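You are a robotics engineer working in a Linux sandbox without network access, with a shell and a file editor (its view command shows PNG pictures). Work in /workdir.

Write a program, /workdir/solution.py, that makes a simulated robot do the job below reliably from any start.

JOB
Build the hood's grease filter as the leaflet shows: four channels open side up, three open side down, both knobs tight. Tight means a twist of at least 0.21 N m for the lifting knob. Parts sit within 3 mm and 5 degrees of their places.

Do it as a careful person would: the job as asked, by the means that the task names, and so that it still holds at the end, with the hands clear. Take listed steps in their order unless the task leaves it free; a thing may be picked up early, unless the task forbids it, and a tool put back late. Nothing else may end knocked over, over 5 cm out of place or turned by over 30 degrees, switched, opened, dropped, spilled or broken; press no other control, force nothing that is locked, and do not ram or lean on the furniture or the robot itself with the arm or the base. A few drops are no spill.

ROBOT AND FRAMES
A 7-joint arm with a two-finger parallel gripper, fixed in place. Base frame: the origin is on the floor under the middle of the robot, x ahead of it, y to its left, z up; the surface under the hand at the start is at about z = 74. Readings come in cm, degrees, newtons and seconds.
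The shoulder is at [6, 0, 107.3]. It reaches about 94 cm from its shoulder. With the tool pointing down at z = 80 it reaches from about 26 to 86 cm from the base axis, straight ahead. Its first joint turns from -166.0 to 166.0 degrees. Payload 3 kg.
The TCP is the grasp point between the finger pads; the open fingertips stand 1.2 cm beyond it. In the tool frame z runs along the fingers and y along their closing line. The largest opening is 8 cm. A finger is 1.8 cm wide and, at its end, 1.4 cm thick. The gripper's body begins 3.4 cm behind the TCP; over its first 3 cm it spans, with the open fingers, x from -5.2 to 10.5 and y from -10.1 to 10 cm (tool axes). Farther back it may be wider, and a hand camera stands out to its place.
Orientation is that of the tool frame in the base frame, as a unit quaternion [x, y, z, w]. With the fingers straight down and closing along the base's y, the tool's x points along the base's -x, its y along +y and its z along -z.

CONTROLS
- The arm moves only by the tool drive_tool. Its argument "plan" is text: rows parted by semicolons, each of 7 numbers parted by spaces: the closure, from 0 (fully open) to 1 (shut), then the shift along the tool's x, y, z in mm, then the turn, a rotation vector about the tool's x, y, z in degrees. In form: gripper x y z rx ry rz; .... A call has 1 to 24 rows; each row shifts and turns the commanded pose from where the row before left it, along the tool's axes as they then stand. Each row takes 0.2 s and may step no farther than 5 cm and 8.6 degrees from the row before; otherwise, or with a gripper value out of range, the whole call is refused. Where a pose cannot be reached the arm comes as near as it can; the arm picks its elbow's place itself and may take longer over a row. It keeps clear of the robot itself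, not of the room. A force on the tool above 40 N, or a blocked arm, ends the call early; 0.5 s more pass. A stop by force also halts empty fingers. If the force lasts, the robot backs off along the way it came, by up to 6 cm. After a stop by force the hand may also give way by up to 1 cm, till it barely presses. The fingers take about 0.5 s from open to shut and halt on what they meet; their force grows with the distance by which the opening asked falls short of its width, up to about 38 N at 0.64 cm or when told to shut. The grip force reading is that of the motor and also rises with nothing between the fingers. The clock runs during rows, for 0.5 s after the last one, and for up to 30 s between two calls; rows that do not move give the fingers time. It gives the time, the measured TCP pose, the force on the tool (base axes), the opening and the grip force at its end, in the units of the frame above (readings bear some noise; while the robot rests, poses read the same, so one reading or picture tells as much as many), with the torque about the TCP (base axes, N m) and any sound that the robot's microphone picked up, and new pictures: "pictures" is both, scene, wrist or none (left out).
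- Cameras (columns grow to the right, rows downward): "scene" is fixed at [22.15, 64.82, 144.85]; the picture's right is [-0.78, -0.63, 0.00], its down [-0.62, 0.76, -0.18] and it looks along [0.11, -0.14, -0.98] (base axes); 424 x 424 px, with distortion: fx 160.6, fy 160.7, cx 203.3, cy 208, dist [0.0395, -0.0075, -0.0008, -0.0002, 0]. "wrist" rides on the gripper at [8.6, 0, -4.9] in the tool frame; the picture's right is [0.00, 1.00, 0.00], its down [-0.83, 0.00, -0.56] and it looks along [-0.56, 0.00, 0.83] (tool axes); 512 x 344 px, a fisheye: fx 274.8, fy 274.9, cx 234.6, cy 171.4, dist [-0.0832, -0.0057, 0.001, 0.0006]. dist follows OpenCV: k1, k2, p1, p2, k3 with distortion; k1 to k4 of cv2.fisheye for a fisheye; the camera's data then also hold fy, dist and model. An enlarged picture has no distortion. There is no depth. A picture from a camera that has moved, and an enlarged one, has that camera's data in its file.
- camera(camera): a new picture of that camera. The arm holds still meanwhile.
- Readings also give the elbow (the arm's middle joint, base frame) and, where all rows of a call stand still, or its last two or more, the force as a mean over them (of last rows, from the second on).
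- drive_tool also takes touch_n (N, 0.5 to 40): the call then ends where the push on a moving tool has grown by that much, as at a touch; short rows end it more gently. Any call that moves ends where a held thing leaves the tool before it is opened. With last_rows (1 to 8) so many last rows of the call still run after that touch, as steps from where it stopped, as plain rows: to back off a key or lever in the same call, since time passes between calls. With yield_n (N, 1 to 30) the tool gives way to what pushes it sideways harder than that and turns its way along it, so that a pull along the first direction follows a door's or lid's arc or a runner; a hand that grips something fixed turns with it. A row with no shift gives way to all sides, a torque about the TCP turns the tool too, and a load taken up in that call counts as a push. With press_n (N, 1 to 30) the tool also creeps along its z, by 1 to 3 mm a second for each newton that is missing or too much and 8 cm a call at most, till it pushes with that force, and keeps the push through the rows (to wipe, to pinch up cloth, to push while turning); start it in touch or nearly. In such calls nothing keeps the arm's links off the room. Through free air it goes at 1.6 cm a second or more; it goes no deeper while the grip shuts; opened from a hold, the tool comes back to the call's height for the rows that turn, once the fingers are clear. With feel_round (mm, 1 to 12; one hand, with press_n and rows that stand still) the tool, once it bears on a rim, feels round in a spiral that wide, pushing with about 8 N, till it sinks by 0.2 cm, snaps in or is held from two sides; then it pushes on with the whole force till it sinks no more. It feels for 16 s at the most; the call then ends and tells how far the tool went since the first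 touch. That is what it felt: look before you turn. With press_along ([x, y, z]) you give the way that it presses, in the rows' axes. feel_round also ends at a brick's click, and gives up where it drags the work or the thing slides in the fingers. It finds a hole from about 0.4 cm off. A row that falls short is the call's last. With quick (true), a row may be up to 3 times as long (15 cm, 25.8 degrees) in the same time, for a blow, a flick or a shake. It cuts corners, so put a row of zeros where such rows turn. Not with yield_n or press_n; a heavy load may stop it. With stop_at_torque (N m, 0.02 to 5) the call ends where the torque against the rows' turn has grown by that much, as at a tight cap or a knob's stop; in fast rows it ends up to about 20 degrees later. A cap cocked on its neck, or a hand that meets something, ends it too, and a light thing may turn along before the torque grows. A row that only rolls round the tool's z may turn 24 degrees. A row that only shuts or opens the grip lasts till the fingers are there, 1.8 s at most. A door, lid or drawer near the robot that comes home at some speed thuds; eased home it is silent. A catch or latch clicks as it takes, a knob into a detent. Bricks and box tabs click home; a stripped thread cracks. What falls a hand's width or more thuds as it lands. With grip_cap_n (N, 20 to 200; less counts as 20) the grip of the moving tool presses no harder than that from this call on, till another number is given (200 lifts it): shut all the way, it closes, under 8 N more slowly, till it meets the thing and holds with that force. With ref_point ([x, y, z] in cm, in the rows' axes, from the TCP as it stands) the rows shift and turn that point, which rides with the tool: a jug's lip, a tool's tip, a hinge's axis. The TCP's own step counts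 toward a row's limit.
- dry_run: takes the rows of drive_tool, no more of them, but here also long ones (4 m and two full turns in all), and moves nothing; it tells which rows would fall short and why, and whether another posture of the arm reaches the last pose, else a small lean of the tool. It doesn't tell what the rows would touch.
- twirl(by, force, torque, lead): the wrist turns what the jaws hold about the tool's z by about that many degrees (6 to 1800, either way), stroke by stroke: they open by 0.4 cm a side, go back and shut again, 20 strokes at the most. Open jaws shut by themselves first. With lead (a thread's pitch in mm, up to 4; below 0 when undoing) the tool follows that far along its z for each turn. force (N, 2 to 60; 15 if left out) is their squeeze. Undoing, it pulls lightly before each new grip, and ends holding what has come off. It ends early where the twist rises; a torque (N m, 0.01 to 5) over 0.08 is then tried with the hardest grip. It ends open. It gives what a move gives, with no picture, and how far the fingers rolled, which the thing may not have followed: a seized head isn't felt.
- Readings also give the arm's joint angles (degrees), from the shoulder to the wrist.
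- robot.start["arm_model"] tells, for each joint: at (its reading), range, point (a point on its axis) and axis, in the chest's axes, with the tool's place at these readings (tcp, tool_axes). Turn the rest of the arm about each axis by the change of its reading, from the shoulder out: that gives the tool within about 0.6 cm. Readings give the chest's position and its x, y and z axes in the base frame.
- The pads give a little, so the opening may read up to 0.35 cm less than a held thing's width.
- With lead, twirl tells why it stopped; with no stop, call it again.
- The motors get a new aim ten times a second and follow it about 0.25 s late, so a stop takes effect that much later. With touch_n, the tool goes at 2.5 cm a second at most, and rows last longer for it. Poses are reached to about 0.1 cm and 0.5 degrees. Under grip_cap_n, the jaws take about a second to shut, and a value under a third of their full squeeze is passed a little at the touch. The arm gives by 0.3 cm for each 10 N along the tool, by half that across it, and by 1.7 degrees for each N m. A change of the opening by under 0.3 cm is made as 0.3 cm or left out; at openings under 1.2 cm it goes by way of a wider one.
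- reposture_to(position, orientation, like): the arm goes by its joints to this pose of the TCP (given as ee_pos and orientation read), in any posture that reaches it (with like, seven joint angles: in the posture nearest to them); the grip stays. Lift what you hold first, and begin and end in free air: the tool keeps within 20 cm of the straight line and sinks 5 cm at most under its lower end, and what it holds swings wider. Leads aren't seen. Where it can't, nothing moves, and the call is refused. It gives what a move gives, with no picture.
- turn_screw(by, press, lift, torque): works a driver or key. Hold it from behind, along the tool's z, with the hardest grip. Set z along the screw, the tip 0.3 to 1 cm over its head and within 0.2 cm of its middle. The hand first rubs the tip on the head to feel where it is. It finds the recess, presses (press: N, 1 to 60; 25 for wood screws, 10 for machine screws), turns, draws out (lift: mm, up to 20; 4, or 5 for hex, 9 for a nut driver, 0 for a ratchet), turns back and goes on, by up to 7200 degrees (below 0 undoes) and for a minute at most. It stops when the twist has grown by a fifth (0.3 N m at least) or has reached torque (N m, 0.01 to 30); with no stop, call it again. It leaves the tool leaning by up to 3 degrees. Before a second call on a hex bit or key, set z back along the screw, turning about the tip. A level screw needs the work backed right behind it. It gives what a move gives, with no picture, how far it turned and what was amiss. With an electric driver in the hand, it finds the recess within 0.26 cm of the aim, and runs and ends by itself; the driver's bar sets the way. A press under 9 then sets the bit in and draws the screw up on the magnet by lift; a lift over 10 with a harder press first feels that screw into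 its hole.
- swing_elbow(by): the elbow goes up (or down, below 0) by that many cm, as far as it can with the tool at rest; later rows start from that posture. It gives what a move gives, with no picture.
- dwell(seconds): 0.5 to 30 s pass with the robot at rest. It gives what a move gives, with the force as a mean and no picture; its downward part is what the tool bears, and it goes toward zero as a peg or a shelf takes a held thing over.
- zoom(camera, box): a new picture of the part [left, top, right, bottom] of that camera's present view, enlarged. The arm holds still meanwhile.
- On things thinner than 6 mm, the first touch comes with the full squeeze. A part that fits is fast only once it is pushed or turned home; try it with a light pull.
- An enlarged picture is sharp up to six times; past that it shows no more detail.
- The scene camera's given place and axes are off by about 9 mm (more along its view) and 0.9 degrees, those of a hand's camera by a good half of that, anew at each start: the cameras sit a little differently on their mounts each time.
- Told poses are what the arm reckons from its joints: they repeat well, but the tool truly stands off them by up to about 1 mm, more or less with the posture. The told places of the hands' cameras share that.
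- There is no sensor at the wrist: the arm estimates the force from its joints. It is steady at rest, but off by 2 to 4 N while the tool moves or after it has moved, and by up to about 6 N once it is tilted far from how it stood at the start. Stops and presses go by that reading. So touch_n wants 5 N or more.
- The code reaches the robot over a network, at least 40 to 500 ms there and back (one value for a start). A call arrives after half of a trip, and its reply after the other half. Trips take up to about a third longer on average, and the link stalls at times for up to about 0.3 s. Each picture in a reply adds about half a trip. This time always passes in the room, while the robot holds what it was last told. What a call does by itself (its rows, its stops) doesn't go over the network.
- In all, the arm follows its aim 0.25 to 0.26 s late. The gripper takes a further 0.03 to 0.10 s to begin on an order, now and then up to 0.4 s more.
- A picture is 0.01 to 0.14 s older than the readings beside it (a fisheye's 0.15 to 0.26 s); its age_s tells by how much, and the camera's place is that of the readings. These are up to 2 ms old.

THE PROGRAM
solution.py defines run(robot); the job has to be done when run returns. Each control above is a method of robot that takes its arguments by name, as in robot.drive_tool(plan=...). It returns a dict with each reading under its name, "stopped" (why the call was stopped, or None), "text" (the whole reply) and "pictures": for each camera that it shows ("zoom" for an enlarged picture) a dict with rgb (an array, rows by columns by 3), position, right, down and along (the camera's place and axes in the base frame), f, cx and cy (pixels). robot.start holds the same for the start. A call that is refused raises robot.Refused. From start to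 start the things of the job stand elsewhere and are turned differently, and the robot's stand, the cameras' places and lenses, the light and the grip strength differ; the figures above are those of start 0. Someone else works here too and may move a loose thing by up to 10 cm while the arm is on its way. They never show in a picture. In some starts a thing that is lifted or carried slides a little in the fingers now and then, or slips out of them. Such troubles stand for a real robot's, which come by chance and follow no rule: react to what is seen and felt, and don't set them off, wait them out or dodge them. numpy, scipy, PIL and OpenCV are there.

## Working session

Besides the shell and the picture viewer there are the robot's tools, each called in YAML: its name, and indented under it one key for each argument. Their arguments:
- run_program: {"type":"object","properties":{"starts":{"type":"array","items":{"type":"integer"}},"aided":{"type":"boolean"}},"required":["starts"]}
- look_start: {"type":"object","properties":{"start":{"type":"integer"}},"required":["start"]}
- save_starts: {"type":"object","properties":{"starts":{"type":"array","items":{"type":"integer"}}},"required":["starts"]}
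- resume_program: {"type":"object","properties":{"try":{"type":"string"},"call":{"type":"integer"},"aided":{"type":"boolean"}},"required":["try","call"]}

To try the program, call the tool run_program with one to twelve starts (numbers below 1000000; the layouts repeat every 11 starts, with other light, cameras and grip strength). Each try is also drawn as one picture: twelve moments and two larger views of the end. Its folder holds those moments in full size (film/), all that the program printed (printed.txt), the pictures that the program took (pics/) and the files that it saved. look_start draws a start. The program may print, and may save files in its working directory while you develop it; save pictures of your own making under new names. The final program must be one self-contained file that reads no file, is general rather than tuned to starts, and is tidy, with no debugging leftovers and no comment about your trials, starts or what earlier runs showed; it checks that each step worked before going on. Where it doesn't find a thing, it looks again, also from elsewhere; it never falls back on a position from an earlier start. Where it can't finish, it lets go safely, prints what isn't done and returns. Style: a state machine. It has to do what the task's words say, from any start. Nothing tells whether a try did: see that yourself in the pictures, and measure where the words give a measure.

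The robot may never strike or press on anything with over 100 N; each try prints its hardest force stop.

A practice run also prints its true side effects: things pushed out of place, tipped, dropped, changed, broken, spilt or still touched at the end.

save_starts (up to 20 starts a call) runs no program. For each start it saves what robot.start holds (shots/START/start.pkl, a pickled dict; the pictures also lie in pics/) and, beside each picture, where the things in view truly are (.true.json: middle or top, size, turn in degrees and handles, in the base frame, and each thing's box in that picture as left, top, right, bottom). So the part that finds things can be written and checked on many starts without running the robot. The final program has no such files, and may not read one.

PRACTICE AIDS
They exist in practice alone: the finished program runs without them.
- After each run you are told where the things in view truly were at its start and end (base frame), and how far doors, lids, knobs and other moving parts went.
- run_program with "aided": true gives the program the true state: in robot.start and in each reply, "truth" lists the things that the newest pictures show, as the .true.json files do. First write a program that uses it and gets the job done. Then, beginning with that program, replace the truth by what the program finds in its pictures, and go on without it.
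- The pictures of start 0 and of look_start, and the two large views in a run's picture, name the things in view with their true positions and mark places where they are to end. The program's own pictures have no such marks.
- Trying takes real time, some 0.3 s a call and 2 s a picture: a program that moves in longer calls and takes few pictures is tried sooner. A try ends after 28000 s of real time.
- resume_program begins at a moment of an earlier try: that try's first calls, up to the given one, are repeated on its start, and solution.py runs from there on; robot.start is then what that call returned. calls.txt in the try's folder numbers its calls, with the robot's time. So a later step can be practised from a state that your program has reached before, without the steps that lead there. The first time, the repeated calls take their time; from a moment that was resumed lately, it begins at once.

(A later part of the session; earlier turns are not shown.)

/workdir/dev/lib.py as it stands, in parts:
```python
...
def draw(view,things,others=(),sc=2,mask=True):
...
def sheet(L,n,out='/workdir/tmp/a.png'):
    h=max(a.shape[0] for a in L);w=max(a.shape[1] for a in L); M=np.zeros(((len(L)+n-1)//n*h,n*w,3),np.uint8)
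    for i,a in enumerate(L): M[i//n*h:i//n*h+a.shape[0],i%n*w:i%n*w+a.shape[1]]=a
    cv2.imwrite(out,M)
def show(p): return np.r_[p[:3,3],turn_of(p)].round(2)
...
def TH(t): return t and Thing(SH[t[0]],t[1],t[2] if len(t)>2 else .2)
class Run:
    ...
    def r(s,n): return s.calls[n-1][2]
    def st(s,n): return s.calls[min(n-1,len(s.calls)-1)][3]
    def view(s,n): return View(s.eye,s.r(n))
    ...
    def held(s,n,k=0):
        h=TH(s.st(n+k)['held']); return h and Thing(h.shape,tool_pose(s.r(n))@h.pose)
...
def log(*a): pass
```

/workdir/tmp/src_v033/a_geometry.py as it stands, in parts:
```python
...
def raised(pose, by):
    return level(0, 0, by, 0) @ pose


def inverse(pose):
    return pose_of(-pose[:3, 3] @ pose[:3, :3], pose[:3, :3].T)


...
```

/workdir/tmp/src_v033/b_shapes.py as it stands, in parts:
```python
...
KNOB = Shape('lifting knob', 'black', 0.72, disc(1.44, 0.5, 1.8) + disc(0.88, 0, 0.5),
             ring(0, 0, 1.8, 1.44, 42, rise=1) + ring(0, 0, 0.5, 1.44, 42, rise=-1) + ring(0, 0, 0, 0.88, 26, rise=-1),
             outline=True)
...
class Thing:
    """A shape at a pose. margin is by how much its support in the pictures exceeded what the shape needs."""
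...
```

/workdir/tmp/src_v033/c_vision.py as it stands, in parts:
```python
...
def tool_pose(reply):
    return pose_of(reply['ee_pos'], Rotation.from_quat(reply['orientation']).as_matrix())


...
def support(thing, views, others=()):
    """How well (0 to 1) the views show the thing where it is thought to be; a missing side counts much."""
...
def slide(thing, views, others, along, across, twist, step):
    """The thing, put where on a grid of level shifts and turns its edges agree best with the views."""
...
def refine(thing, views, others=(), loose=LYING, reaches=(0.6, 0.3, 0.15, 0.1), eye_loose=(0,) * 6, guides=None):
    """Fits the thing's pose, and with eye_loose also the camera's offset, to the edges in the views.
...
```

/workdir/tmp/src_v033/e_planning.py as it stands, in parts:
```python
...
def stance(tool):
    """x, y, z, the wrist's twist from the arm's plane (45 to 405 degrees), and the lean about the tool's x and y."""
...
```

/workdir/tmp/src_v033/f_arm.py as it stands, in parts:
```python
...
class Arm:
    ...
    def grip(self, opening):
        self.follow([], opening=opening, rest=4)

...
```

```bash
cd /workdir && cat > /tmp/q.py <<'E'
exec(open('/workdir/dev/lib.py').read())
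for name,a,b in (('035_start39',31,34),('035_start39',210,216),('035_start43',85,91),('035_start40',41,44)):
    R=Run(name)
    for n in range(a,b+1):
        c=R.calls[n-1]; k=dict(c[1]); p=k.pop('plan',''); r=R.r(n)
        print(n,{a:np.round(b,2) if not isinstance(b,str) else b for a,b in k.items()},len(p.split(';')),p.split(';')[0][:28],r['ee_pos'],stance(tool_pose(r))[3:].round(0),r['wrist_force'],r['finger_gap'],r['time_s'],(r['stopped'] or '')[:70])
    print()
E
python3 /tmp/q.py; grep -h -A3 " pressed " runs/035_*/log.txt | grep -E "pressed|drawn" | cut -c1-110 | paste - - | head -40
```

```text
31 {} 4 1.000 -0.122 0.016 -0.622 -0 [41.12, 7.15, 80.12] [254.  -0.   0.] [-2.7, 2.3, 0.2] 0.22 108.7 
32 {} 3 1.000 -0.237 0.100 -0.655 -0 [41.12, 7.22, 80.24] [254.  -0.   0.] [-2.4, 2.8, -0.6] 0.22 109.9 
33 {'touch_n': np.int64(7)} 24 1.000 0.001 -0.013 1.963 0.0 [40.98, 7.21, 75.81] [254.  -0.   0.] [-2.2, 1.5, -0.2] 0.22 115.3 stopped in row 24: the force on the tool passed its limit at 40 N (the
34 {} 4 0.844 0.000 0.000 0.000 0.00 [40.97, 7.21, 75.81] [254.  -0.   0.] [-1.9, 1.7, 0.9] 1.2 116.9 

210 {'pictures': 'wrist'} 21 1.000 7.437 -3.668 1.685 -0. [41.26, -9.19, 83.92] [195.   0.  -0.] [-1.4, 1.9, -1.2] 0.0 561.6 
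211 {'touch_n': np.int64(7)} 17 1.000 0.000 -0.000 3.714 0.0 [41.31, -9.16, 78.74] [195.   0.  -0.] [0.0, 2.8, 0.8] 0.0 566.0 
212 {} 4 1.000 17.602 0.672 -0.191 -0 [39.54, -9.09, 78.77] [196.   0.  -0.] [0.2, 2.1, -0.3] 0.0 567.4 
213 {'touch_n': np.int64(7)} 14 1.000 0.000 -0.000 2.364 0.0 [39.49, -9.16, 76.83] [196.   0.  -0.] [-2.0, 1.4, 1.4] 0.0 570.0 stopped in row 10: the force on the tool passed its limit at 40 N (the
214 {'press_n': np.int64(7), 'press_along': array([0., 0., 1.])} 11 1.000 0.043 -5.667 -0.000 0. [39.52, -9.41, 76.82] [196.   0.  -0.] [-1.3, 2.7, 0.2] 0.0 571.0 stopped in row 2: the force on the tool passed its limit at 51 N (the 
215 {} 6 1.000 -0.010 -0.000 -2.500 0 [39.51, -9.36, 78.29] [196.   0.  -0.] [-1.0, 3.0, 0.6] 0.0 573.9 
216 {'pictures': 'wrist'} 5 1.000 -0.114 -0.018 -28.445  [39.54, -9.36, 83.97] [196.   0.  -0.] [-2.4, 1.7, 0.8] 0.0 575.5 

85 {'pictures': 'wrist'} 3 1.000 0.000 0.000 0.000 0.00 [43.48, 50.78, 84.05] [345.   0.   0.] [-0.5, -0.4, 0.8] 0.0 245.3 
86 {'touch_n': np.int64(7)} 20 1.000 0.000 -0.000 3.929 0.0 [43.46, 50.79, 77.45] [345.   0.   0.] [0.4, 1.2, 2.2] 0.0 250.3 
87 {} 4 1.000 -3.077 -0.727 0.388 -0 [43.18, 50.72, 77.34] [345.   0.   0.] [1.4, 0.4, 0.8] 0.0 251.8 
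88 {'touch_n': np.int64(7)} 14 1.000 0.000 -0.000 2.364 0.0 [43.2, 50.7, 75.21] [345.  -0.   0.] [1.2, 0.0, 3.5] 0.0 254.7 stopped in row 11: the force on the tool changed by as much as was ask
89 {'press_n': np.int64(7), 'press_along': array([-0., -0.,  1.])} 21 1.000 3.537 -4.428 -0.000 0. [43.19, 51.45, 75.22] [345.   0.  -0.] [0.3, -0.9, 0.8] 0.0 256.0 stopped in row 3: the force on the tool passed its limit at 40 N (the 
90 {} 6 1.000 -0.005 -0.002 -2.500 0 [43.19, 51.42, 76.7] [345.   0.   0.] [0.2, 0.2, -0.7] 0.0 257.9 
91 {'pictures': 'wrist'} 5 1.000 -0.048 -0.017 -36.430  [43.19, 51.44, 83.98] [345.   0.   0.] [0.0, 0.8, 0.3] 0.0 259.6 

41 {} 3 1.000 0.461 -0.388 -0.395 -0 [24.26, 38.88, 80.1] [234.   0.   0.] [0.9, -0.9, -0.6] 0.2 118.6 
42 {'touch_n': np.int64(7)} 24 1.000 -0.005 0.004 1.963 0.0 [24.28, 38.86, 75.88] [234.   0.   0.] [1.0, -1.2, -0.6] 0.2 124.0 stopped in row 24: the force on the tool changed by as much as was ask
43 {} 4 0.844 0.000 0.000 0.000 0.00 [24.27, 38.85, 75.9] [234.  -0.   0.] [0.7, -0.5, -0.4] 0.59 125.3 stopped in row 1: the force on the tool passed its limit at 40 N (the 
44 {} 6 0.844 0.003 0.004 -2.500 0.0 [24.28, 38.87, 77.43] [234.   0.   0.] [0.2, -0.5, -1.2] 1.29 127.1 

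128 pressed -0.05 [-1.00 0.50 2.70]	129 drawn -0.05 [0.00 3.50 7.20] None
155 pressed -0.04 [-1.40 1.40 3.50]	156 drawn -0.06 [0.80 1.30 7.00] None
229 pressed 0.00 [-0.90 2.20 3.50]	230 drawn 0.00 [-2.10 0.30 7.20] None
287 pressed -0.04 [0.30 0.10 2.90]	288 drawn -0.03 [0.10 3.20 6.30] None
128 pressed -0.02 [0.80 0.30 1.80]	129 drawn -0.01 [-0.90 -0.90 6.60] None
90 pressed 0.03 [-1.30 1.30 3.40]	91 drawn -0.01 [2.30 2.80 6.40] None
142 pressed 0.01 [0.80 0.90 2.70]	143 drawn 0.02 [3.40 1.10 7.00] None
216 pressed -0.02 [0.00 1.10 1.70]	217 drawn -0.01 [0.70 3.10 6.10] None
131 pressed 0.12 [1.40 0.50 0.10]	132 drawn 0.11 [1.10 3.20 7.40] None
222 pressed 0.04 [-0.20 -0.40 0.50]	223 drawn 0.01 [-3.00 1.70 9.50] None
281 pressed 0.05 [0.80 1.80 -0.60]	282 drawn 0.03 [-1.90 2.60 5.70] None
137 pressed 0.18 [0.70 -1.40 2.00]	138 drawn 0.20 [2.40 -0.70 6.30] None
142 pressed -0.02 [-0.70 2.30 0.40]	143 drawn -0.06 [-0.10 -0.50 6.60] None
213 pressed 0.03 [-2.00 1.40 1.40]	214 drawn 0.02 [-1.30 2.70 0.20] stopped in row 2: the force on the tool passed its limit at 51 N (the reading
227 pressed 0.01 [-0.80 3.90 3.60]	228 drawn -0.01 [-3.20 2.80 6.70] None
153 pressed -0.01 [-1.10 -0.50 -0.50]	154 drawn -0.00 [-0.80 0.00 6.50] None
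98 pressed 0.20 [-0.20 0.00 -0.30]	99 drawn 0.19 [1.20 -2.60 7.00] None
181 pressed 0.14 [0.40 -0.40 -0.10]	182 drawn 0.12 [0.10 0.50 6.80] None
88 pressed -0.11 [1.20 0.00 3.50]	89 drawn -0.10 [0.30 -0.90 0.80] stopped in row 3: the force on the tool passed its limit at 40 N (the reading
102 pressed 0.19 [0.30 0.00 1.70]	103 drawn 0.18 [2.70 -1.30 7.30] None
155 pressed 0.09 [-0.50 -0.20 2.20]	156 drawn 0.07 [1.90 1.90 7.00] None
```

```bash
cd /workdir && for x in "37 108 215" ; do set -- $x; echo "== $1"; awk -v a=$2 -v b=$3 '$1>=a && $1<=b' runs/035_start$1/log.txt | grep -v " == " | cut -c1-150; done; grep -E "STOP" runs/018_start32/log.txt | grep -v twirl | cut -c1-140 | head
```

```text
== 37
110 verify 2 d[0.02 0.07 0.11 -1.18 -0.09 -0.11] 0.14 0.84
111 again spacer comb d[-0.03 0.24 0.00 0.00 0.00 -0.05] 0.36
113 again spacer comb d[1.03 -0.09 0.00 0.00 0.00 -0.03] 0.22
117 gripped 1.33 39.90 d[0.02 -0.08 -0.11 0.22 -0.29 0.10]
119 held d[0.32 0.01 -0.08 0.20 -0.29 0.37] 0.74
120 held d[0.25 0.01 -0.08 0.21 -0.29 0.34] 0.70
121 held d[0.28 0.02 -0.07 0.21 -0.28 0.26] 0.73
121 frame d[0.05 0.01 0.00 0.00 0.00 0.15] [0.85 0.88]
125 inserted spacer comb [0.00 -6.00 1.90] 1.21 0.09 d[-0.13 0.02 -1.12 0.34 -0.65 0.04] [-1.40 -0.10 1.90]
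126 FELT 1.06 d[-0.23 -0.16 -1.06 0.11 -0.37 -0.83]
127 FELT 1.00 d[0.01 -0.26 -1.00 0.11 -0.38 -0.21]
128 SETBACK The spacer comb did not go in.
131 held d[-0.35 -0.01 -0.08 0.22 -0.28 0.02] 0.72
132 held d[-0.38 -0.01 -0.08 0.22 -0.29 -0.06] 0.75
132 frame d[0.01 -0.02 0.00 0.00 0.00 -0.20] [0.84 0.88]
144 inserted spacer comb [0.00 -6.00 1.90] 1.04 0.09 d[-0.05 -0.00 -0.95 -0.07 -0.20 -0.24] [-0.40 1.20 -0.10]
145 FELT 0.94 d[-0.11 -0.18 -0.94 0.23 -0.33 1.50]
146 FELT 0.88 d[-0.03 -0.42 -0.88 -0.02 -0.32 4.08]
147 SETBACK The spacer comb did not go in.
150 held d[-0.45 -0.01 -0.10 0.23 -0.29 -0.16] 0.74
151 held d[-0.60 -0.01 -0.09 0.23 -0.29 -0.17] 0.74
151 frame d[-0.01 0.00 0.00 0.00 0.00 0.14] [0.84 0.88]
163 inserted spacer comb [0.00 -6.00 1.90] 0.95 0.10 d[-0.06 -0.03 -0.85 0.19 -0.22 0.06] [0.00 2.40 -1.50]
164 FELT 0.83 d[-0.19 -0.21 -0.83 0.19 -0.23 1.76]
165 FELT 0.83 d[-0.38 -0.35 -0.82 -0.05 -0.21 4.70]
166 SETBACK The spacer comb did not go in.
168 park [33.70 60.81 74.00 0.00 0.00 -30.00]
172 parked d[-0.15 0.12 0.19 0.15 0.43 -0.17] 1.33
176 again spacer comb d[0.05 0.36 0.00 0.00 0.00 -0.23] 0.33
178 again spacer comb d[-0.04 0.00 0.00 0.00 0.00 -0.03] 0.31
183 gripped 1.33 39.60 d[-0.08 0.04 -0.10 -0.03 0.11 -0.10]
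185 held d[-0.08 -0.01 -0.06 -0.00 0.11 -0.03] 0.82
187 held d[-0.14 -0.00 -0.12 -0.01 0.11 -0.06] 0.76
188 held d[-0.12 -0.00 -0.15 -0.01 0.11 -0.04] 0.71
188 frame d[0.00 0.01 0.00 0.00 0.00 0.01] [0.84 0.89]
198 inserted spacer comb [0.00 -6.00 1.90] 0.20 0.14 d[-0.03 -0.00 -0.06 -0.31 0.63 0.04] [-0.20 -0.50 0.60]
202 verify 2 d[-0.09 0.03 0.03 1.77 0.12 -0.14] 0.12 0.80
203 again spacer comb d[-1.51 -0.15 0.00 0.00 0.00 0.09] 0.27
205 again spacer comb d[-2.90 -0.02 0.00 0.00 0.00 0.21] 0.18
209 gripped 1.33 39.90 d[0.03 -0.03 -0.05 -0.00 -0.00 -0.05]
210 STOP drive_tool stopped in row 6: the held thing left the tool; the commanded pose is now the measured one
211 LOST [27.23 64.36 84.03 174.01 -46.07 0.00] [15.01 22.43 10.03 144.03 -107.96 0.00] None
211 SETBACK The spacer comb slipped out of the fingers.
350 STOP drive_tool stopped in row 2: the force on the tool passed its limit at 123 N (the readings are from after the stop); the commanded 
352 STOP drive_tool stopped in row 3: the force on the tool passed its limit at 93 N (the readings are from after the stop); the commanded p
354 STOP drive_tool stopped in row 2: the force on the tool passed its limit at 60 N (the readings are from after the stop); the commanded p
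356 STOP drive_tool stopped in row 3: the force on the tool passed its limit at 64 N (the readings are from after the stop); the commanded p
358 STOP drive_tool stopped in row 3: the force on the tool passed its limit at 47 N (the readings are from after the stop); the commanded p
362 STOP drive_tool stopped in row 2: the force on the tool passed its limit at 125 N (the readings are from after the stop); the commanded 
364 STOP drive_tool stopped in row 3: the force on the tool passed its limit at 56 N (the readings are from after the stop); the commanded p
366 STOP drive_tool stopped in row 2: the force on the tool passed its limit at 48 N (the readings are from after the stop); the commanded p
368 STOP drive_tool stopped in row 2: the force on the tool passed its limit at 94 N (the readings are from after the stop); the commanded p
370 STOP drive_tool stopped in row 3: the force on the tool passed its limit at 52 N (the readings are from after the stop); the commanded p
```

```bash
cd /workdir && for x in "36 290 315" "34 188 214" "41 266 286" "42 33 52" "41 370 386"; do set -- $x; echo "== $1"; awk -v a=$2 -v b=$3 '$1>=a && $1<=b' runs/035_start$1/log.txt | grep -v " == " | cut -c1-150; done
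```

```text
== 36
290 gripped 3.58 36.30 d[0.05 0.04 0.03 0.28 -0.16 0.05]
292 held d[-0.02 0.04 0.09 0.28 -0.15 0.09] 0.65
294 held d[-0.03 0.03 0.12 0.28 -0.15 0.05] 0.64
295 held d[-0.68 0.04 -0.13 0.29 -0.16 -0.13] 0.73
295 frame d[0.06 -0.02 0.00 0.00 0.00 -0.10] [0.84 0.88]
299 inserted end rail [0.00 10.10 4.10] 3.05 0.13 d[-0.03 -0.04 -2.92 0.16 0.03 -0.00] [0.00 1.20 1.40]
300 FELT 2.88 d[0.29 -0.01 -2.88 -0.12 0.27 1.12]
301 STOP drive_tool stopped in row 3: it sank and bears again, or is held from two sides; the commanded pose is now the measured one
301 FELT 0.45 d[0.59 0.07 -0.45 0.39 0.31 -0.22]
302 SETBACK The end rail did not go in.
305 held d[-0.06 0.04 -0.41 0.29 -0.16 -0.16] 0.62
306 held d[-0.02 0.03 -0.48 0.29 -0.16 -0.15] 0.71
306 frame d[0.02 0.01 0.00 0.00 0.00 -0.18] [0.79 0.87]
312 inserted end rail [0.00 10.10 4.10] 0.58 0.48 d[-0.02 -0.00 -0.10 0.22 -0.12 0.08] [0.20 -0.70 1.50]
== 34
195 inserted channel (open side down) [-6.00 0.00 2.40] 0.52 0.03 d[0.00 0.02 -0.52 0.00 -0.36 -0.17] [-0.70 -1.20 1.60]
196 SETBACK The channel (open side down) did not go in.
199 held d[0.08 0.02 -0.11 0.02 0.10 0.16] 0.76
199 frame d[-0.01 0.02 0.00 0.00 0.00 0.01] [0.74]
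211 inserted channel (open side down) [-6.00 0.00 2.40] 0.55 0.11 d[-0.03 -0.02 -0.44 -0.02 -0.61 -0.20] [-0.20 -1.20 2.10]
212 STOP drive_tool stopped in row 3: it sank and bears again, or is held from two sides; the commanded pose is now the measured one
212 FELT -0.08 d[0.03 -0.16 0.08 -0.17 2.54 -0.10]
== 41
273 inserted end rail [0.00 10.10 4.10] 0.35 0.01 d[0.08 0.03 -0.35 -0.10 -0.18 0.28] [-0.90 -0.50 1.70]
274 SETBACK The end rail did not go in.
277 held d[-0.10 -0.00 -0.19 -0.00 0.16 0.06] 0.58
278 held d[-0.10 0.00 -0.21 -0.00 0.16 0.07] 0.73
278 frame d[-0.02 -0.03 0.00 0.00 0.00 -0.17] [0.78 0.80]
282 inserted end rail [0.00 10.10 4.10] 0.31 0.21 d[0.01 -0.02 -0.10 -0.00 0.39 -0.04] [0.10 2.60 -2.80]
286 verify 2 d[-0.02 -0.01 0.16 -0.71 0.09 0.02] 0.18 0.74
== 42
39 inserted channel (open side up) [-9.00 0.00 0.30] 0.63 0.13 d[-0.02 0.01 -0.63 -0.21 -0.32 0.02] [0.00 -0.60 -1.40]
40 SETBACK The channel (open side up) did not go in.
43 held d[0.03 -0.01 0.05 -0.03 -0.00 -0.29] 0.77
43 frame d[0.02 -0.03 0.00 0.00 0.00 -0.03] [0.77]
47 inserted channel (open side up) [-9.00 0.00 0.30] 0.11 0.05 d[-0.05 -0.00 -0.11 0.03 -0.57 0.17] [-1.10 -1.00 0.50]
51 verify 2 d[-0.04 0.09 0.12 0.45 0.02 0.18] 0.17 0.63
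52 again channel (open side up) d[-0.01 0.10 0.00 0.00 0.00 0.28] 0.40
== 41
370 held d[0.00 -0.01 -0.02 0.23 0.11 -0.11] 0.93
371 held d[0.00 -0.01 -0.02 0.23 0.11 -0.11] 0.91
371 frame d[0.04 -0.15 0.00 0.00 0.00 -0.12] [0.75 0.65]
375 inserted lifting knob [0.00 10.80 5.00] 0.49 0.02 d[0.00 0.02 -0.97 0.07 -0.08 -0.02] [-0.20 1.30 -0.20]
376 SETBACK The lifting knob did not go in.
379 held d[0.00 -0.01 -0.36 0.23 0.11 -0.11] 0.92
380 held d[0.00 -0.01 -0.36 0.23 0.11 -0.11] 0.90
380 frame d[0.02 -0.01 0.00 0.00 0.00 -0.02] [0.73 0.61]
385 inserted lifting knob [0.00 10.80 5.00] 0.48 0.36 d[-0.00 0.00 -0.62 0.01 0.02 0.06] [0.20 0.50 -0.40]
386 twirl 128.00 2 None [-0.31 0.00 0.03] [46.87 19.94 81.73] 992.30
```

```bash
cd /workdir && cat > /tmp/q.py <<'E'
exec(open('/workdir/dev/lib.py').read())
R=Run('035_start37')
L=[]
for n in (111,113,121,132,151,188):
    v=R.view(n); h=R.held(n,1)
    T=[h] if h else [TH(t) for t in R.st(n+1)['loose'] if 'comb' in t[0]]
    L.append(draw(v,T,sc=1.5 if 0 else 2)[:, :940]); cv2.putText(L[-1],str(n),(4,26),0,1,(0,255,255),2)
sheet(L,2)
E
python3 /tmp/q.py
```

```text
(no output)
```

View /workdir/tmp/a.png

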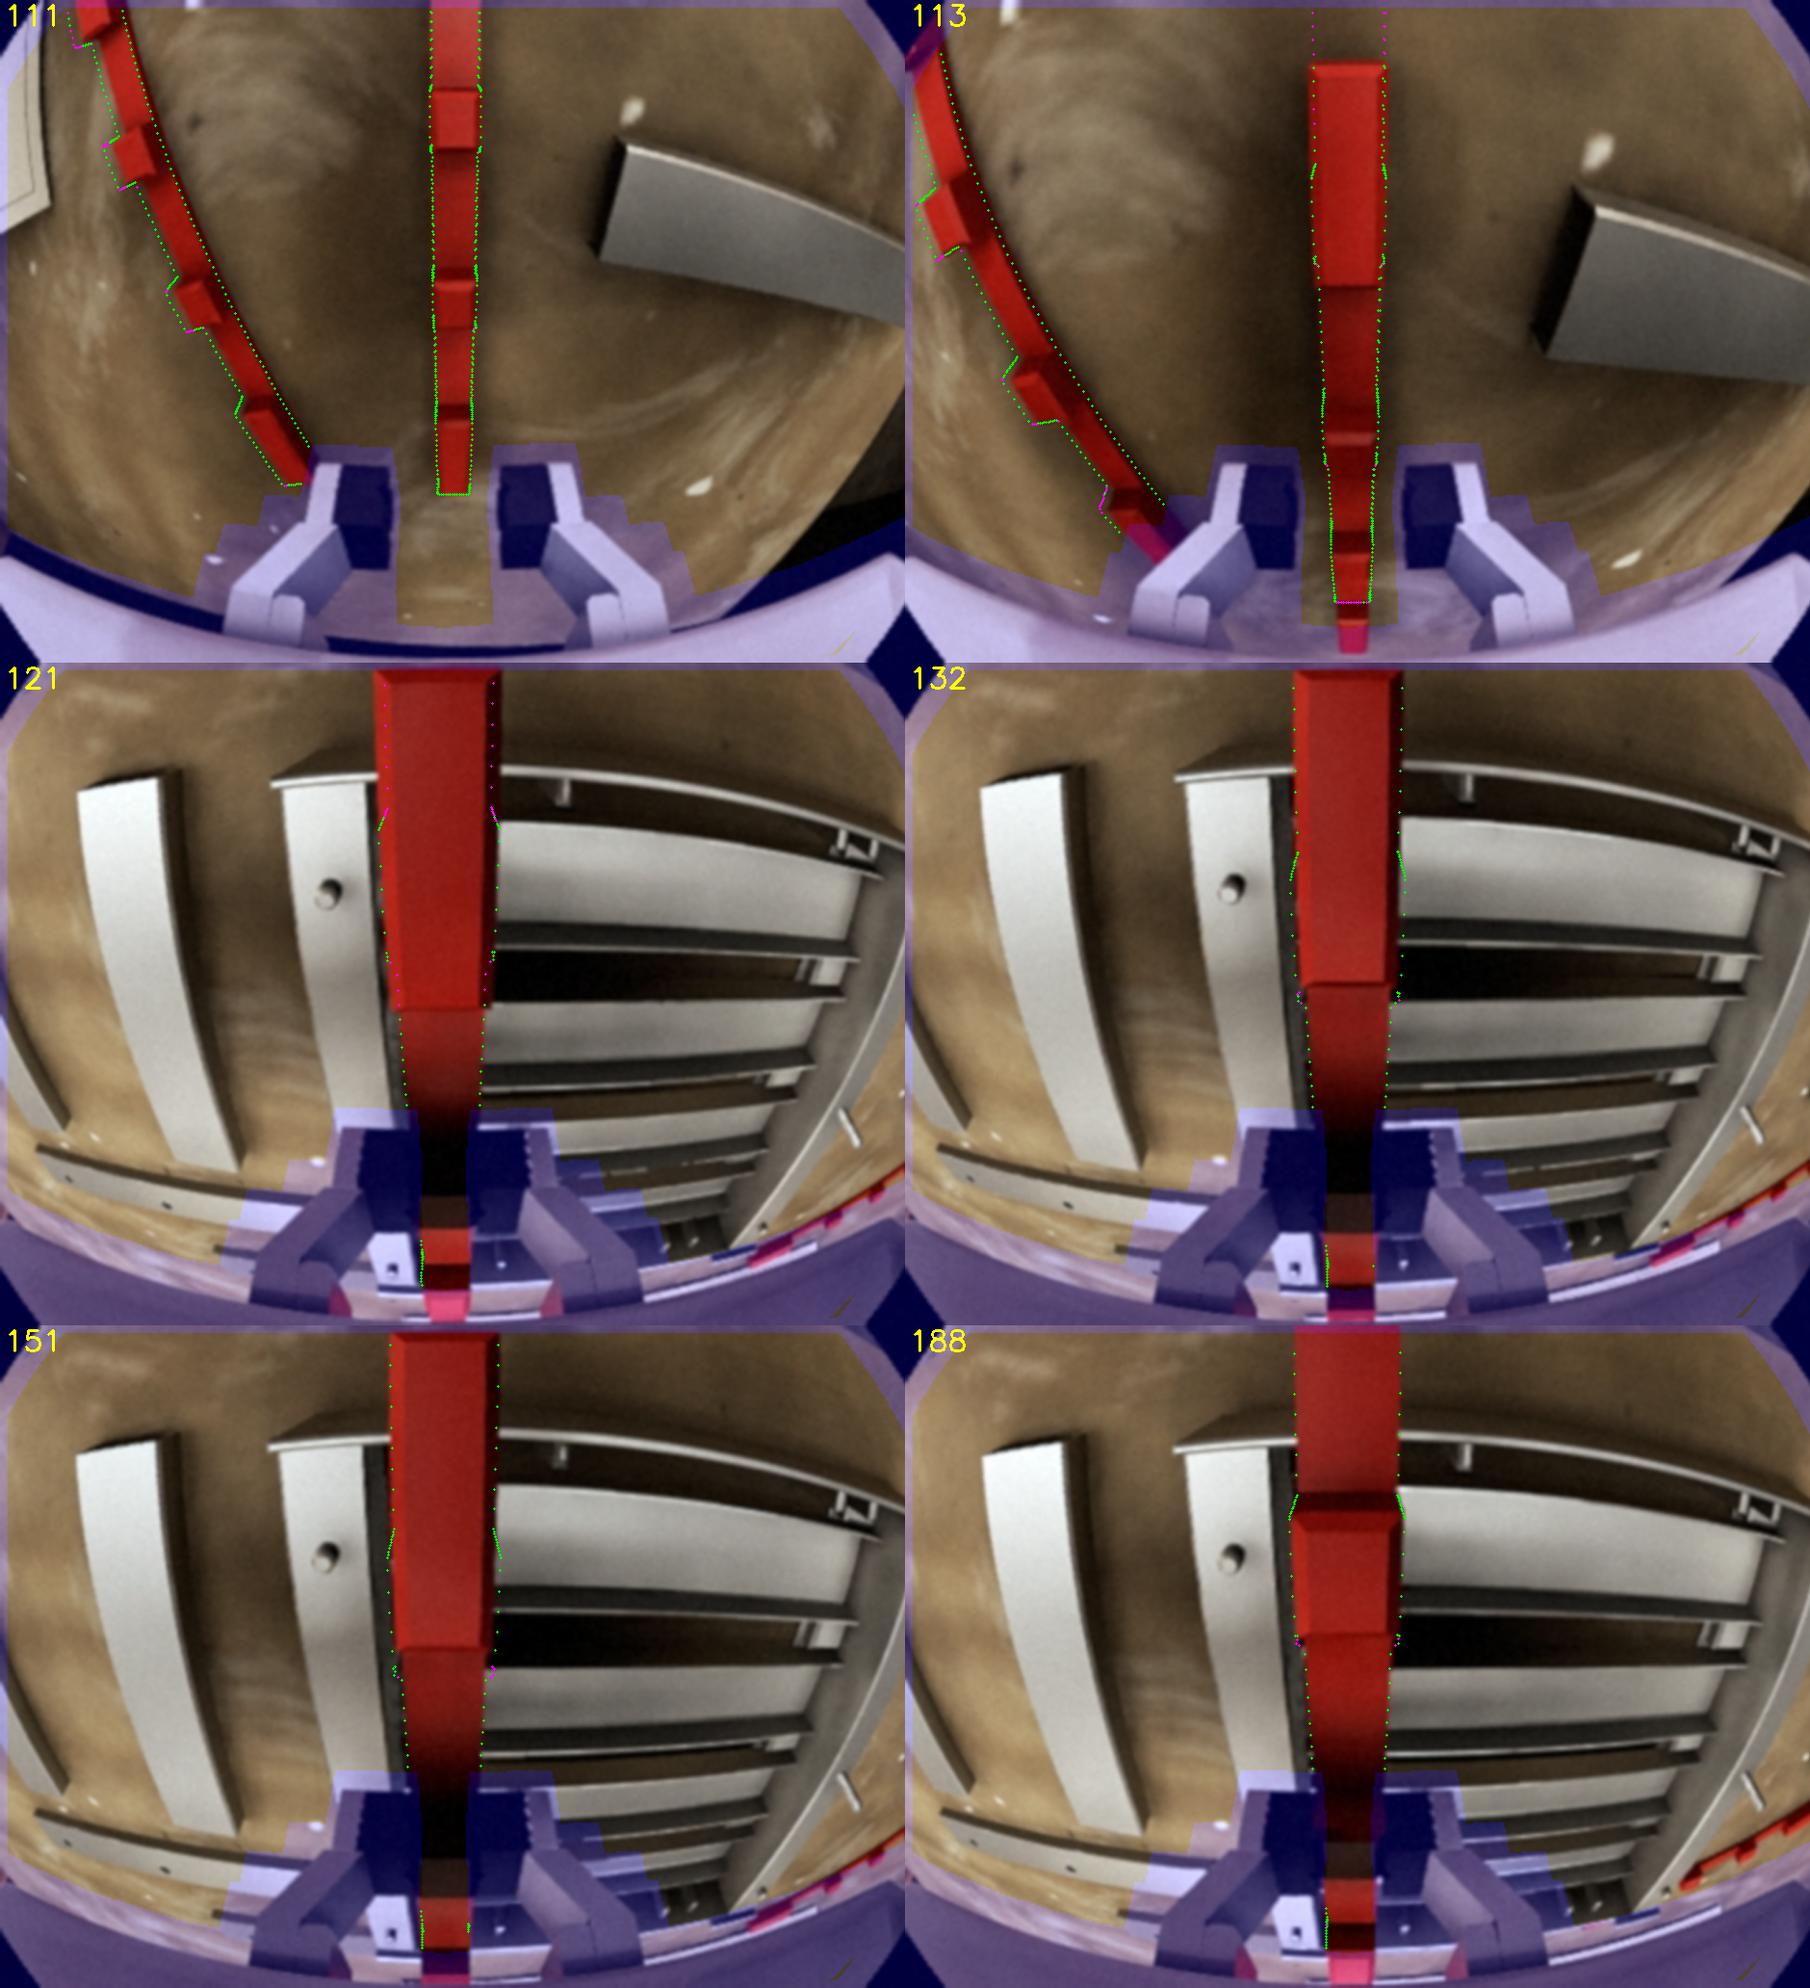

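```bash
cd /workdir && cat > /tmp/q.py <<'E'
exec(open('/workdir/dev/lib.py').read())
import multiprocessing as mp
def job(s):
    out=[]
    R=Run('035_start%d'%s)
    for l in open(R.dir+'/log.txt'):
        w=l.split()
        if len(w)>1 and w[1]=='held':
            n=int(w[0]); part=R.held(n)
            if not part or part.shape is KNOB: continue
            view=R.view(n); grip=R.st(n)['plan'][1]
            firm, shifted = (refine(slide(Thing(part.shape, raised(part.pose, z)), [view], (), 1.2, 0, 0, 0.1), [view],
                            loose=(0.5, 0.05, sink, 0.2, tip, 0.4), reaches=(0.4, 0.2, 0.1))
                     for z, sink, tip in ((0, 0.1, 0.05), (-0.2, 0.5, 4.0)))
            sunk=refine(slide(Thing(part.shape, raised(part.pose, -0.2)), [view], (), 1.2, 0, 0, 0.1), [view],loose=(0.5, 0.05, 0.5, 0.2, 0.05, 0.4), reaches=(0.4, 0.2, 0.1))
            f=lambda t:(show(grip@inverse(view.tool)@t.pose)[[0,2,4]],round(support(t,[view]),2))
            out.append((s,n,part.shape.name[-6:],f(part),f(firm),f(sunk),f(shifted)))
    return out
with mp.Pool(2) as p: O=sum(p.map(job,range(33,44)),[])
pickle.dump(O,open('/tmp/held.pkl','wb'))
for o in O:
    if abs(o[4][0][0]-o[3][0][0])>.15 or abs(o[5][0][1]-o[3][0][1])>.2 or abs(o[6][0][2])>2: print(*o)
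print(len(O))
for nm in set(o[2] for o in O):
    Q=[o for o in O if o[2]==nm]
    for k in (4,5,6): A=np.array([np.r_[o[k][0]-o[3][0],o[k][1]] for o in Q]); print(nm,k,np.median(A,0),np.percentile(np.abs(A-np.median(A,0)),90,axis=0))
E
time python3 /tmp/q.py
```

```text
34 29 de up) (array([-0.02,  0.  ,  0.  ]), np.float64(0.62)) (array([-0.01,  0.15, -0.  ]), np.float64(0.65)) (array([ 0.01,  0.29, -0.  ]), np.float64(0.64)) (array([ 0.04,  0.06, -2.03]), np.float64(0.66))
34 30 de up) (array([-0.01,  0.15, -0.  ]), np.float64(0.74)) (array([-0.01,  0.18, -0.01]), np.float64(0.76)) (array([-0.  ,  0.21, -0.01]), np.float64(0.76)) (array([ 0.06, -0.04, -3.11]), np.float64(0.78))
34 55 de up) (array([-0.04,  0.12, -0.  ]), np.float64(0.57)) (array([-0.06, -0.03, -0.  ]), np.float64(0.59)) (array([-0.07, -0.13, -0.  ]), np.float64(0.59)) (array([-0.08, -0.13, -0.01]), np.float64(0.59))
34 199  down) (array([-0.04,  0.03,  0.1 ]), np.float64(0.73)) (array([ 0.08, -0.11,  0.1 ]), np.float64(0.76)) (array([ 0.01, -0.46,  0.1 ]), np.float64(0.71)) (array([-0.16,  0.01,  4.85]), np.float64(0.89))
35 29 de up) (array([-0.04,  0.03, -0.01]), np.float64(0.69)) (array([ 0.01,  0.17, -0.01]), np.float64(0.69)) (array([-0.02,  0.03, -0.01]), np.float64(0.67)) (array([ 0.05, -0.07, -2.48]), np.float64(0.68))
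35 77 de up) (array([ 0.  , -0.09, -0.23]), np.float64(0.72)) (array([ 0.01,  0.05, -0.23]), np.float64(0.71)) (array([ 0.01,  0.03, -0.23]), np.float64(0.74)) (array([ 0.03, -0.25, -2.24]), np.float64(0.7))
35 78 de up) (array([ 0.01,  0.05, -0.23]), np.float64(0.73)) (array([ 0.03,  0.08, -0.23]), np.float64(0.75)) (array([ 0.04,  0.1 , -0.23]), np.float64(0.75)) (array([ 0.04, -0.24, -2.09]), np.float64(0.68))
36 94 de up) (array([-0.01, -0.13,  0.26]), np.float64(0.67)) (array([-0.01, -0.13,  0.26]), np.float64(0.67)) (array([-0.02, -0.14,  0.26]), np.float64(0.66)) (array([ 0.04, -0.21, -2.1 ]), np.float64(0.66))
36 143 r comb (array([ 0.02, -0.06,  0.15]), np.float64(0.69)) (array([ 0.2 , -0.06,  0.15]), np.float64(0.79)) (array([ 0.2 , -0.06,  0.15]), np.float64(0.8)) (array([ 0.21, -0.07, -0.07]), np.float64(0.79))
36 145 r comb (array([ 0.2 , -0.06,  0.15]), np.float64(0.69)) (array([ 0.16, -0.14,  0.16]), np.float64(0.72)) (array([ 0.18, -0.41,  0.15]), np.float64(0.8)) (array([ 0.13, -0.3 ,  2.77]), np.float64(0.8))
36 146 r comb (array([ 0.16, -0.14,  0.16]), np.float64(0.72)) (array([ 0.19, -0.22,  0.16]), np.float64(0.74)) (array([ 0.19, -0.4 ,  0.16]), np.float64(0.8)) (array([ 0.16, -0.31,  2.07]), np.float64(0.8))
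36 233  down) (array([ 0.03, -0.02, -0.25]), np.float64(0.67)) (array([-0.06, -0.01, -0.25]), np.float64(0.65)) (array([-0.06, -0.01, -0.25]), np.float64(0.65)) (array([ 0.07, -0.44, -3.5 ]), np.float64(0.78))
36 234  down) (array([-0.06, -0.01, -0.25]), np.float64(0.71)) (array([-0.06,  0.01, -0.25]), np.float64(0.72)) (array([-0.06,  0.02, -0.25]), np.float64(0.72)) (array([ 0.1 , -0.34, -3.62]), np.float64(0.81))
36 295 d rail (array([-0.03,  0.12, -0.15]), np.float64(0.62)) (array([-0.68, -0.13, -0.16]), np.float64(0.73)) (array([-0.34, -0.35, -0.15]), np.float64(0.68)) (array([-0.05, -0.54,  1.34]), np.float64(0.7))
36 305 d rail (array([-0.68, -0.13, -0.16]), np.float64(0.59)) (array([-0.06, -0.41, -0.16]), np.float64(0.62)) (array([-0.02, -0.5 , -0.16]), np.float64(0.64)) (array([-0.02, -0.49, -0.43]), np.float64(0.64))
37 119 r comb (array([ 0.02, -0.11, -0.29]), np.float64(0.62)) (array([ 0.32, -0.08, -0.29]), np.float64(0.74)) (array([ 0.36, -0.07, -0.29]), np.float64(0.74)) (array([ 0.18, -0.03, -3.5 ]), np.float64(0.76))
37 120 r comb (array([ 0.32, -0.08, -0.29]), np.float64(0.69)) (array([ 0.25, -0.08, -0.29]), np.float64(0.7)) (array([ 0.18, -0.07, -0.29]), np.float64(0.71)) (array([ 0.1 , -0.03, -2.74]), np.float64(0.74))
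37 121 r comb (array([ 0.25, -0.08, -0.29]), np.float64(0.73)) (array([ 0.28, -0.07, -0.28]), np.float64(0.73)) (array([ 0.24, -0.08, -0.28]), np.float64(0.72)) (array([ 0.08, -0.01, -2.37]), np.float64(0.75))
37 131 r comb (array([ 0.28, -0.07, -0.28]), np.float64(0.72)) (array([-0.35, -0.08, -0.28]), np.float64(0.72)) (array([-0.19, -0.27, -0.28]), np.float64(0.77)) (array([-0.23, -0.25, -2.23]), np.float64(0.73))
37 132 r comb (array([-0.35, -0.08, -0.28]), np.float64(0.74)) (array([-0.38, -0.08, -0.29]), np.float64(0.75)) (array([-0.25, -0.19, -0.29]), np.float64(0.72)) (array([-0.27, -0.2 , -2.31]), np.float64(0.73))
37 150 r comb (array([-0.38, -0.08, -0.29]), np.float64(0.74)) (array([-0.45, -0.1 , -0.29]), np.float64(0.74)) (array([-0.49, -0.19, -0.29]), np.float64(0.74)) (array([-0.48, -0.21, -2.68]), np.float64(0.73))
37 228 r comb (array([ 0.01, -0.01,  0.25]), np.float64(0.74)) (array([-0.07, -0.09,  0.25]), np.float64(0.74)) (array([-0.05, -0.45,  0.25]), np.float64(0.72)) (array([-0.09, -0.36,  2.24]), np.float64(0.71))
37 229 r comb (array([-0.07, -0.09,  0.25]), np.float64(0.75)) (array([-0.12, -0.18,  0.25]), np.float64(0.75)) (array([-0.06, -0.48,  0.25]), np.float64(0.73)) (array([-0.09, -0.41,  1.97]), np.float64(0.72))
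38 47 de up) (array([ 0.01, -0.02,  0.29]), np.float64(0.58)) (array([0.04, 0.06, 0.28]), np.float64(0.55)) (array([0.06, 0.18, 0.28]), np.float64(0.55)) (array([ 0.12, -0.38, -4.18]), np.float64(0.61))
38 97 de up) (array([-0.08,  0.09, -0.04]), np.float64(0.83)) (array([-0.08,  0.11, -0.04]), np.float64(0.83)) (array([-0.08,  0.11, -0.04]), np.float64(0.83)) (array([-0.05, -0.11, -2.13]), np.float64(0.83))
38 149 r comb (array([ 0.01, -0.15, -0.3 ]), np.float64(0.66)) (array([ 0.3 , -0.09, -0.3 ]), np.float64(0.78)) (array([ 0.3 , -0.04, -0.3 ]), np.float64(0.79)) (array([ 0.3 , -0.04, -0.23]), np.float64(0.79))
39 27 de up) (array([-0.01,  0.08, -0.02]), np.float64(0.75)) (array([-0.01,  0.07, -0.02]), np.float64(0.72)) (array([-0.01,  0.07, -0.02]), np.float64(0.72)) (array([ 0.06, -0.04, -2.53]), np.float64(0.74))
39 77 de up) (array([0.01, 0.2 , 0.15]), np.float64(0.82)) (array([0.01, 0.15, 0.15]), np.float64(0.84)) (array([-0.02, -0.04,  0.15]), np.float64(0.79)) (array([ 0.02, -0.08, -1.52]), np.float64(0.8))
40 29 de up) (array([0.  , 0.04, 0.15]), np.float64(0.55)) (array([0.01, 0.3 , 0.14]), np.float64(0.59)) (array([0.02, 0.39, 0.15]), np.float64(0.59)) (array([ 0.05,  0.23, -2.42]), np.float64(0.61))
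40 73 de up) (array([-0.  , -0.03,  0.  ]), np.float64(0.63)) (array([ 0.01,  0.07, -0.  ]), np.float64(0.65)) (array([0.02, 0.12, 0.  ]), np.float64(0.64)) (array([ 0.04, -0.19, -2.21]), np.float64(0.69))
41 112 de up) (array([-0.01,  0.17, -0.  ]), np.float64(0.74)) (array([-0.  ,  0.08, -0.  ]), np.float64(0.78)) (array([-0.01,  0.02, -0.  ]), np.float64(0.79)) (array([ 0.05, -0.25, -3.15]), np.float64(0.79))
41 132 r comb (array([-0.04,  0.  , -0.02]), np.float64(0.67)) (array([-0.03, -0.08, -0.01]), np.float64(0.66)) (array([-0.02, -0.31, -0.01]), np.float64(0.72)) (array([-0.06, -0.17,  2.53]), np.float64(0.73))
41 277 d rail (array([-0.09,  0.  ,  0.17]), np.float64(0.53)) (array([-0.1 , -0.19,  0.16]), np.float64(0.58)) (array([-0.09, -0.21,  0.17]), np.float64(0.6)) (array([-0.09, -0.22,  0.25]), np.float64(0.6))
42 29 de up) (array([ 0.04,  0.03, -0.  ]), np.float64(0.6)) (array([ 0.02,  0.14, -0.  ]), np.float64(0.6)) (array([ 0.03,  0.24, -0.  ]), np.float64(0.6)) (array([ 0.04,  0.15, -0.82]), np.float64(0.58))
42 30 de up) (array([ 0.02,  0.14, -0.  ]), np.float64(0.78)) (array([ 0.03,  0.13, -0.  ]), np.float64(0.78)) (array([ 0.05,  0.28, -0.  ]), np.float64(0.78)) (array([ 0.08, -0.04, -2.68]), np.float64(0.78))
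42 141 de up) (array([0.04, 0.  , 0.11]), np.float64(0.52)) (array([0.05, 0.03, 0.11]), np.float64(0.5)) (array([0.05, 0.07, 0.11]), np.float64(0.51)) (array([ 0.09, -0.09, -2.05]), np.float64(0.52))
42 142 de up) (array([0.05, 0.03, 0.11]), np.float64(0.69)) (array([0.06, 0.18, 0.11]), np.float64(0.81)) (array([0.08, 0.33, 0.11]), np.float64(0.8)) (array([0.08, 0.33, 0.23]), np.float64(0.81))
42 194 r comb (array([0.02, 0.05, 0.15]), np.float64(0.67)) (array([-0.05, -0.02,  0.15]), np.float64(0.67)) (array([-0.02, -0.45,  0.15]), np.float64(0.74)) (array([-0.05, -0.39,  1.94]), np.float64(0.74))
42 195 r comb (array([-0.05, -0.02,  0.15]), np.float64(0.71)) (array([-0.12, -0.1 ,  0.15]), np.float64(0.73)) (array([-0.05, -0.43,  0.15]), np.float64(0.73)) (array([-0.08, -0.34,  2.26]), np.float64(0.72))
42 291 d rail (array([ 0.02,  0.  , -0.18]), np.float64(0.7)) (array([ 0.17,  0.09, -0.18]), np.float64(0.72)) (array([ 0.17,  0.1 , -0.18]), np.float64(0.72)) (array([0.17, 0.15, 0.27]), np.float64(0.71))
43 52 de up) (array([ 0.03, -0.09, -0.  ]), np.float64(0.57)) (array([ 0.02, -0.16, -0.  ]), np.float64(0.61)) (array([-0.03, -0.5 , -0.  ]), np.float64(0.62)) (array([-0.04, -0.33,  1.54]), np.float64(0.62))
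43 134 r comb (array([0.  , 0.03, 0.04]), np.float64(0.7)) (array([-0.  , -0.08,  0.05]), np.float64(0.75)) (array([-0.  , -0.18,  0.04]), np.float64(0.81)) (array([-0.02, -0.12,  1.11]), np.float64(0.82))
302
de up) 4 [0.   0.02 0.   0.71] [0.03 0.11 0.   0.13]
de up) 5 [0.   0.02 0.   0.71] [0.04 0.18 0.   0.13]
de up) 6 [ 0.01 -0.08 -1.07  0.71] [0.05 0.23 1.5  0.13]
d rail 4 [0.   0.02 0.   0.63] [0.09  0.081 0.01  0.13 ]
d rail 5 [0.   0.02 0.   0.62] [0.093 0.1   0.01  0.151]
d rail 6 [ 0.    0.01 -0.02  0.61] [0.141 0.161 0.8   0.151]
 down) 4 [-0.01 -0.01  0.    0.75] [0.044 0.11  0.01  0.11 ]
 down) 5 [-0.01 -0.02  0.    0.75] [0.06  0.144 0.004 0.11 ]
 down) 6 [-0.01 -0.03 -0.14  0.76] [0.07  0.14  0.854 0.124]
r comb 4 [0.   0.01 0.   0.78] [0.077 0.077 0.    0.07 ]
r comb 5 [0.    0.01  0.    0.785] [0.164 0.217 0.    0.065]
r comb 6 [-0.01   0.01   0.325  0.79 ] [0.167 0.174 2.093 0.07 ]
real	0m5.597s
user	0m9.123s
sys	0m0.624s
```

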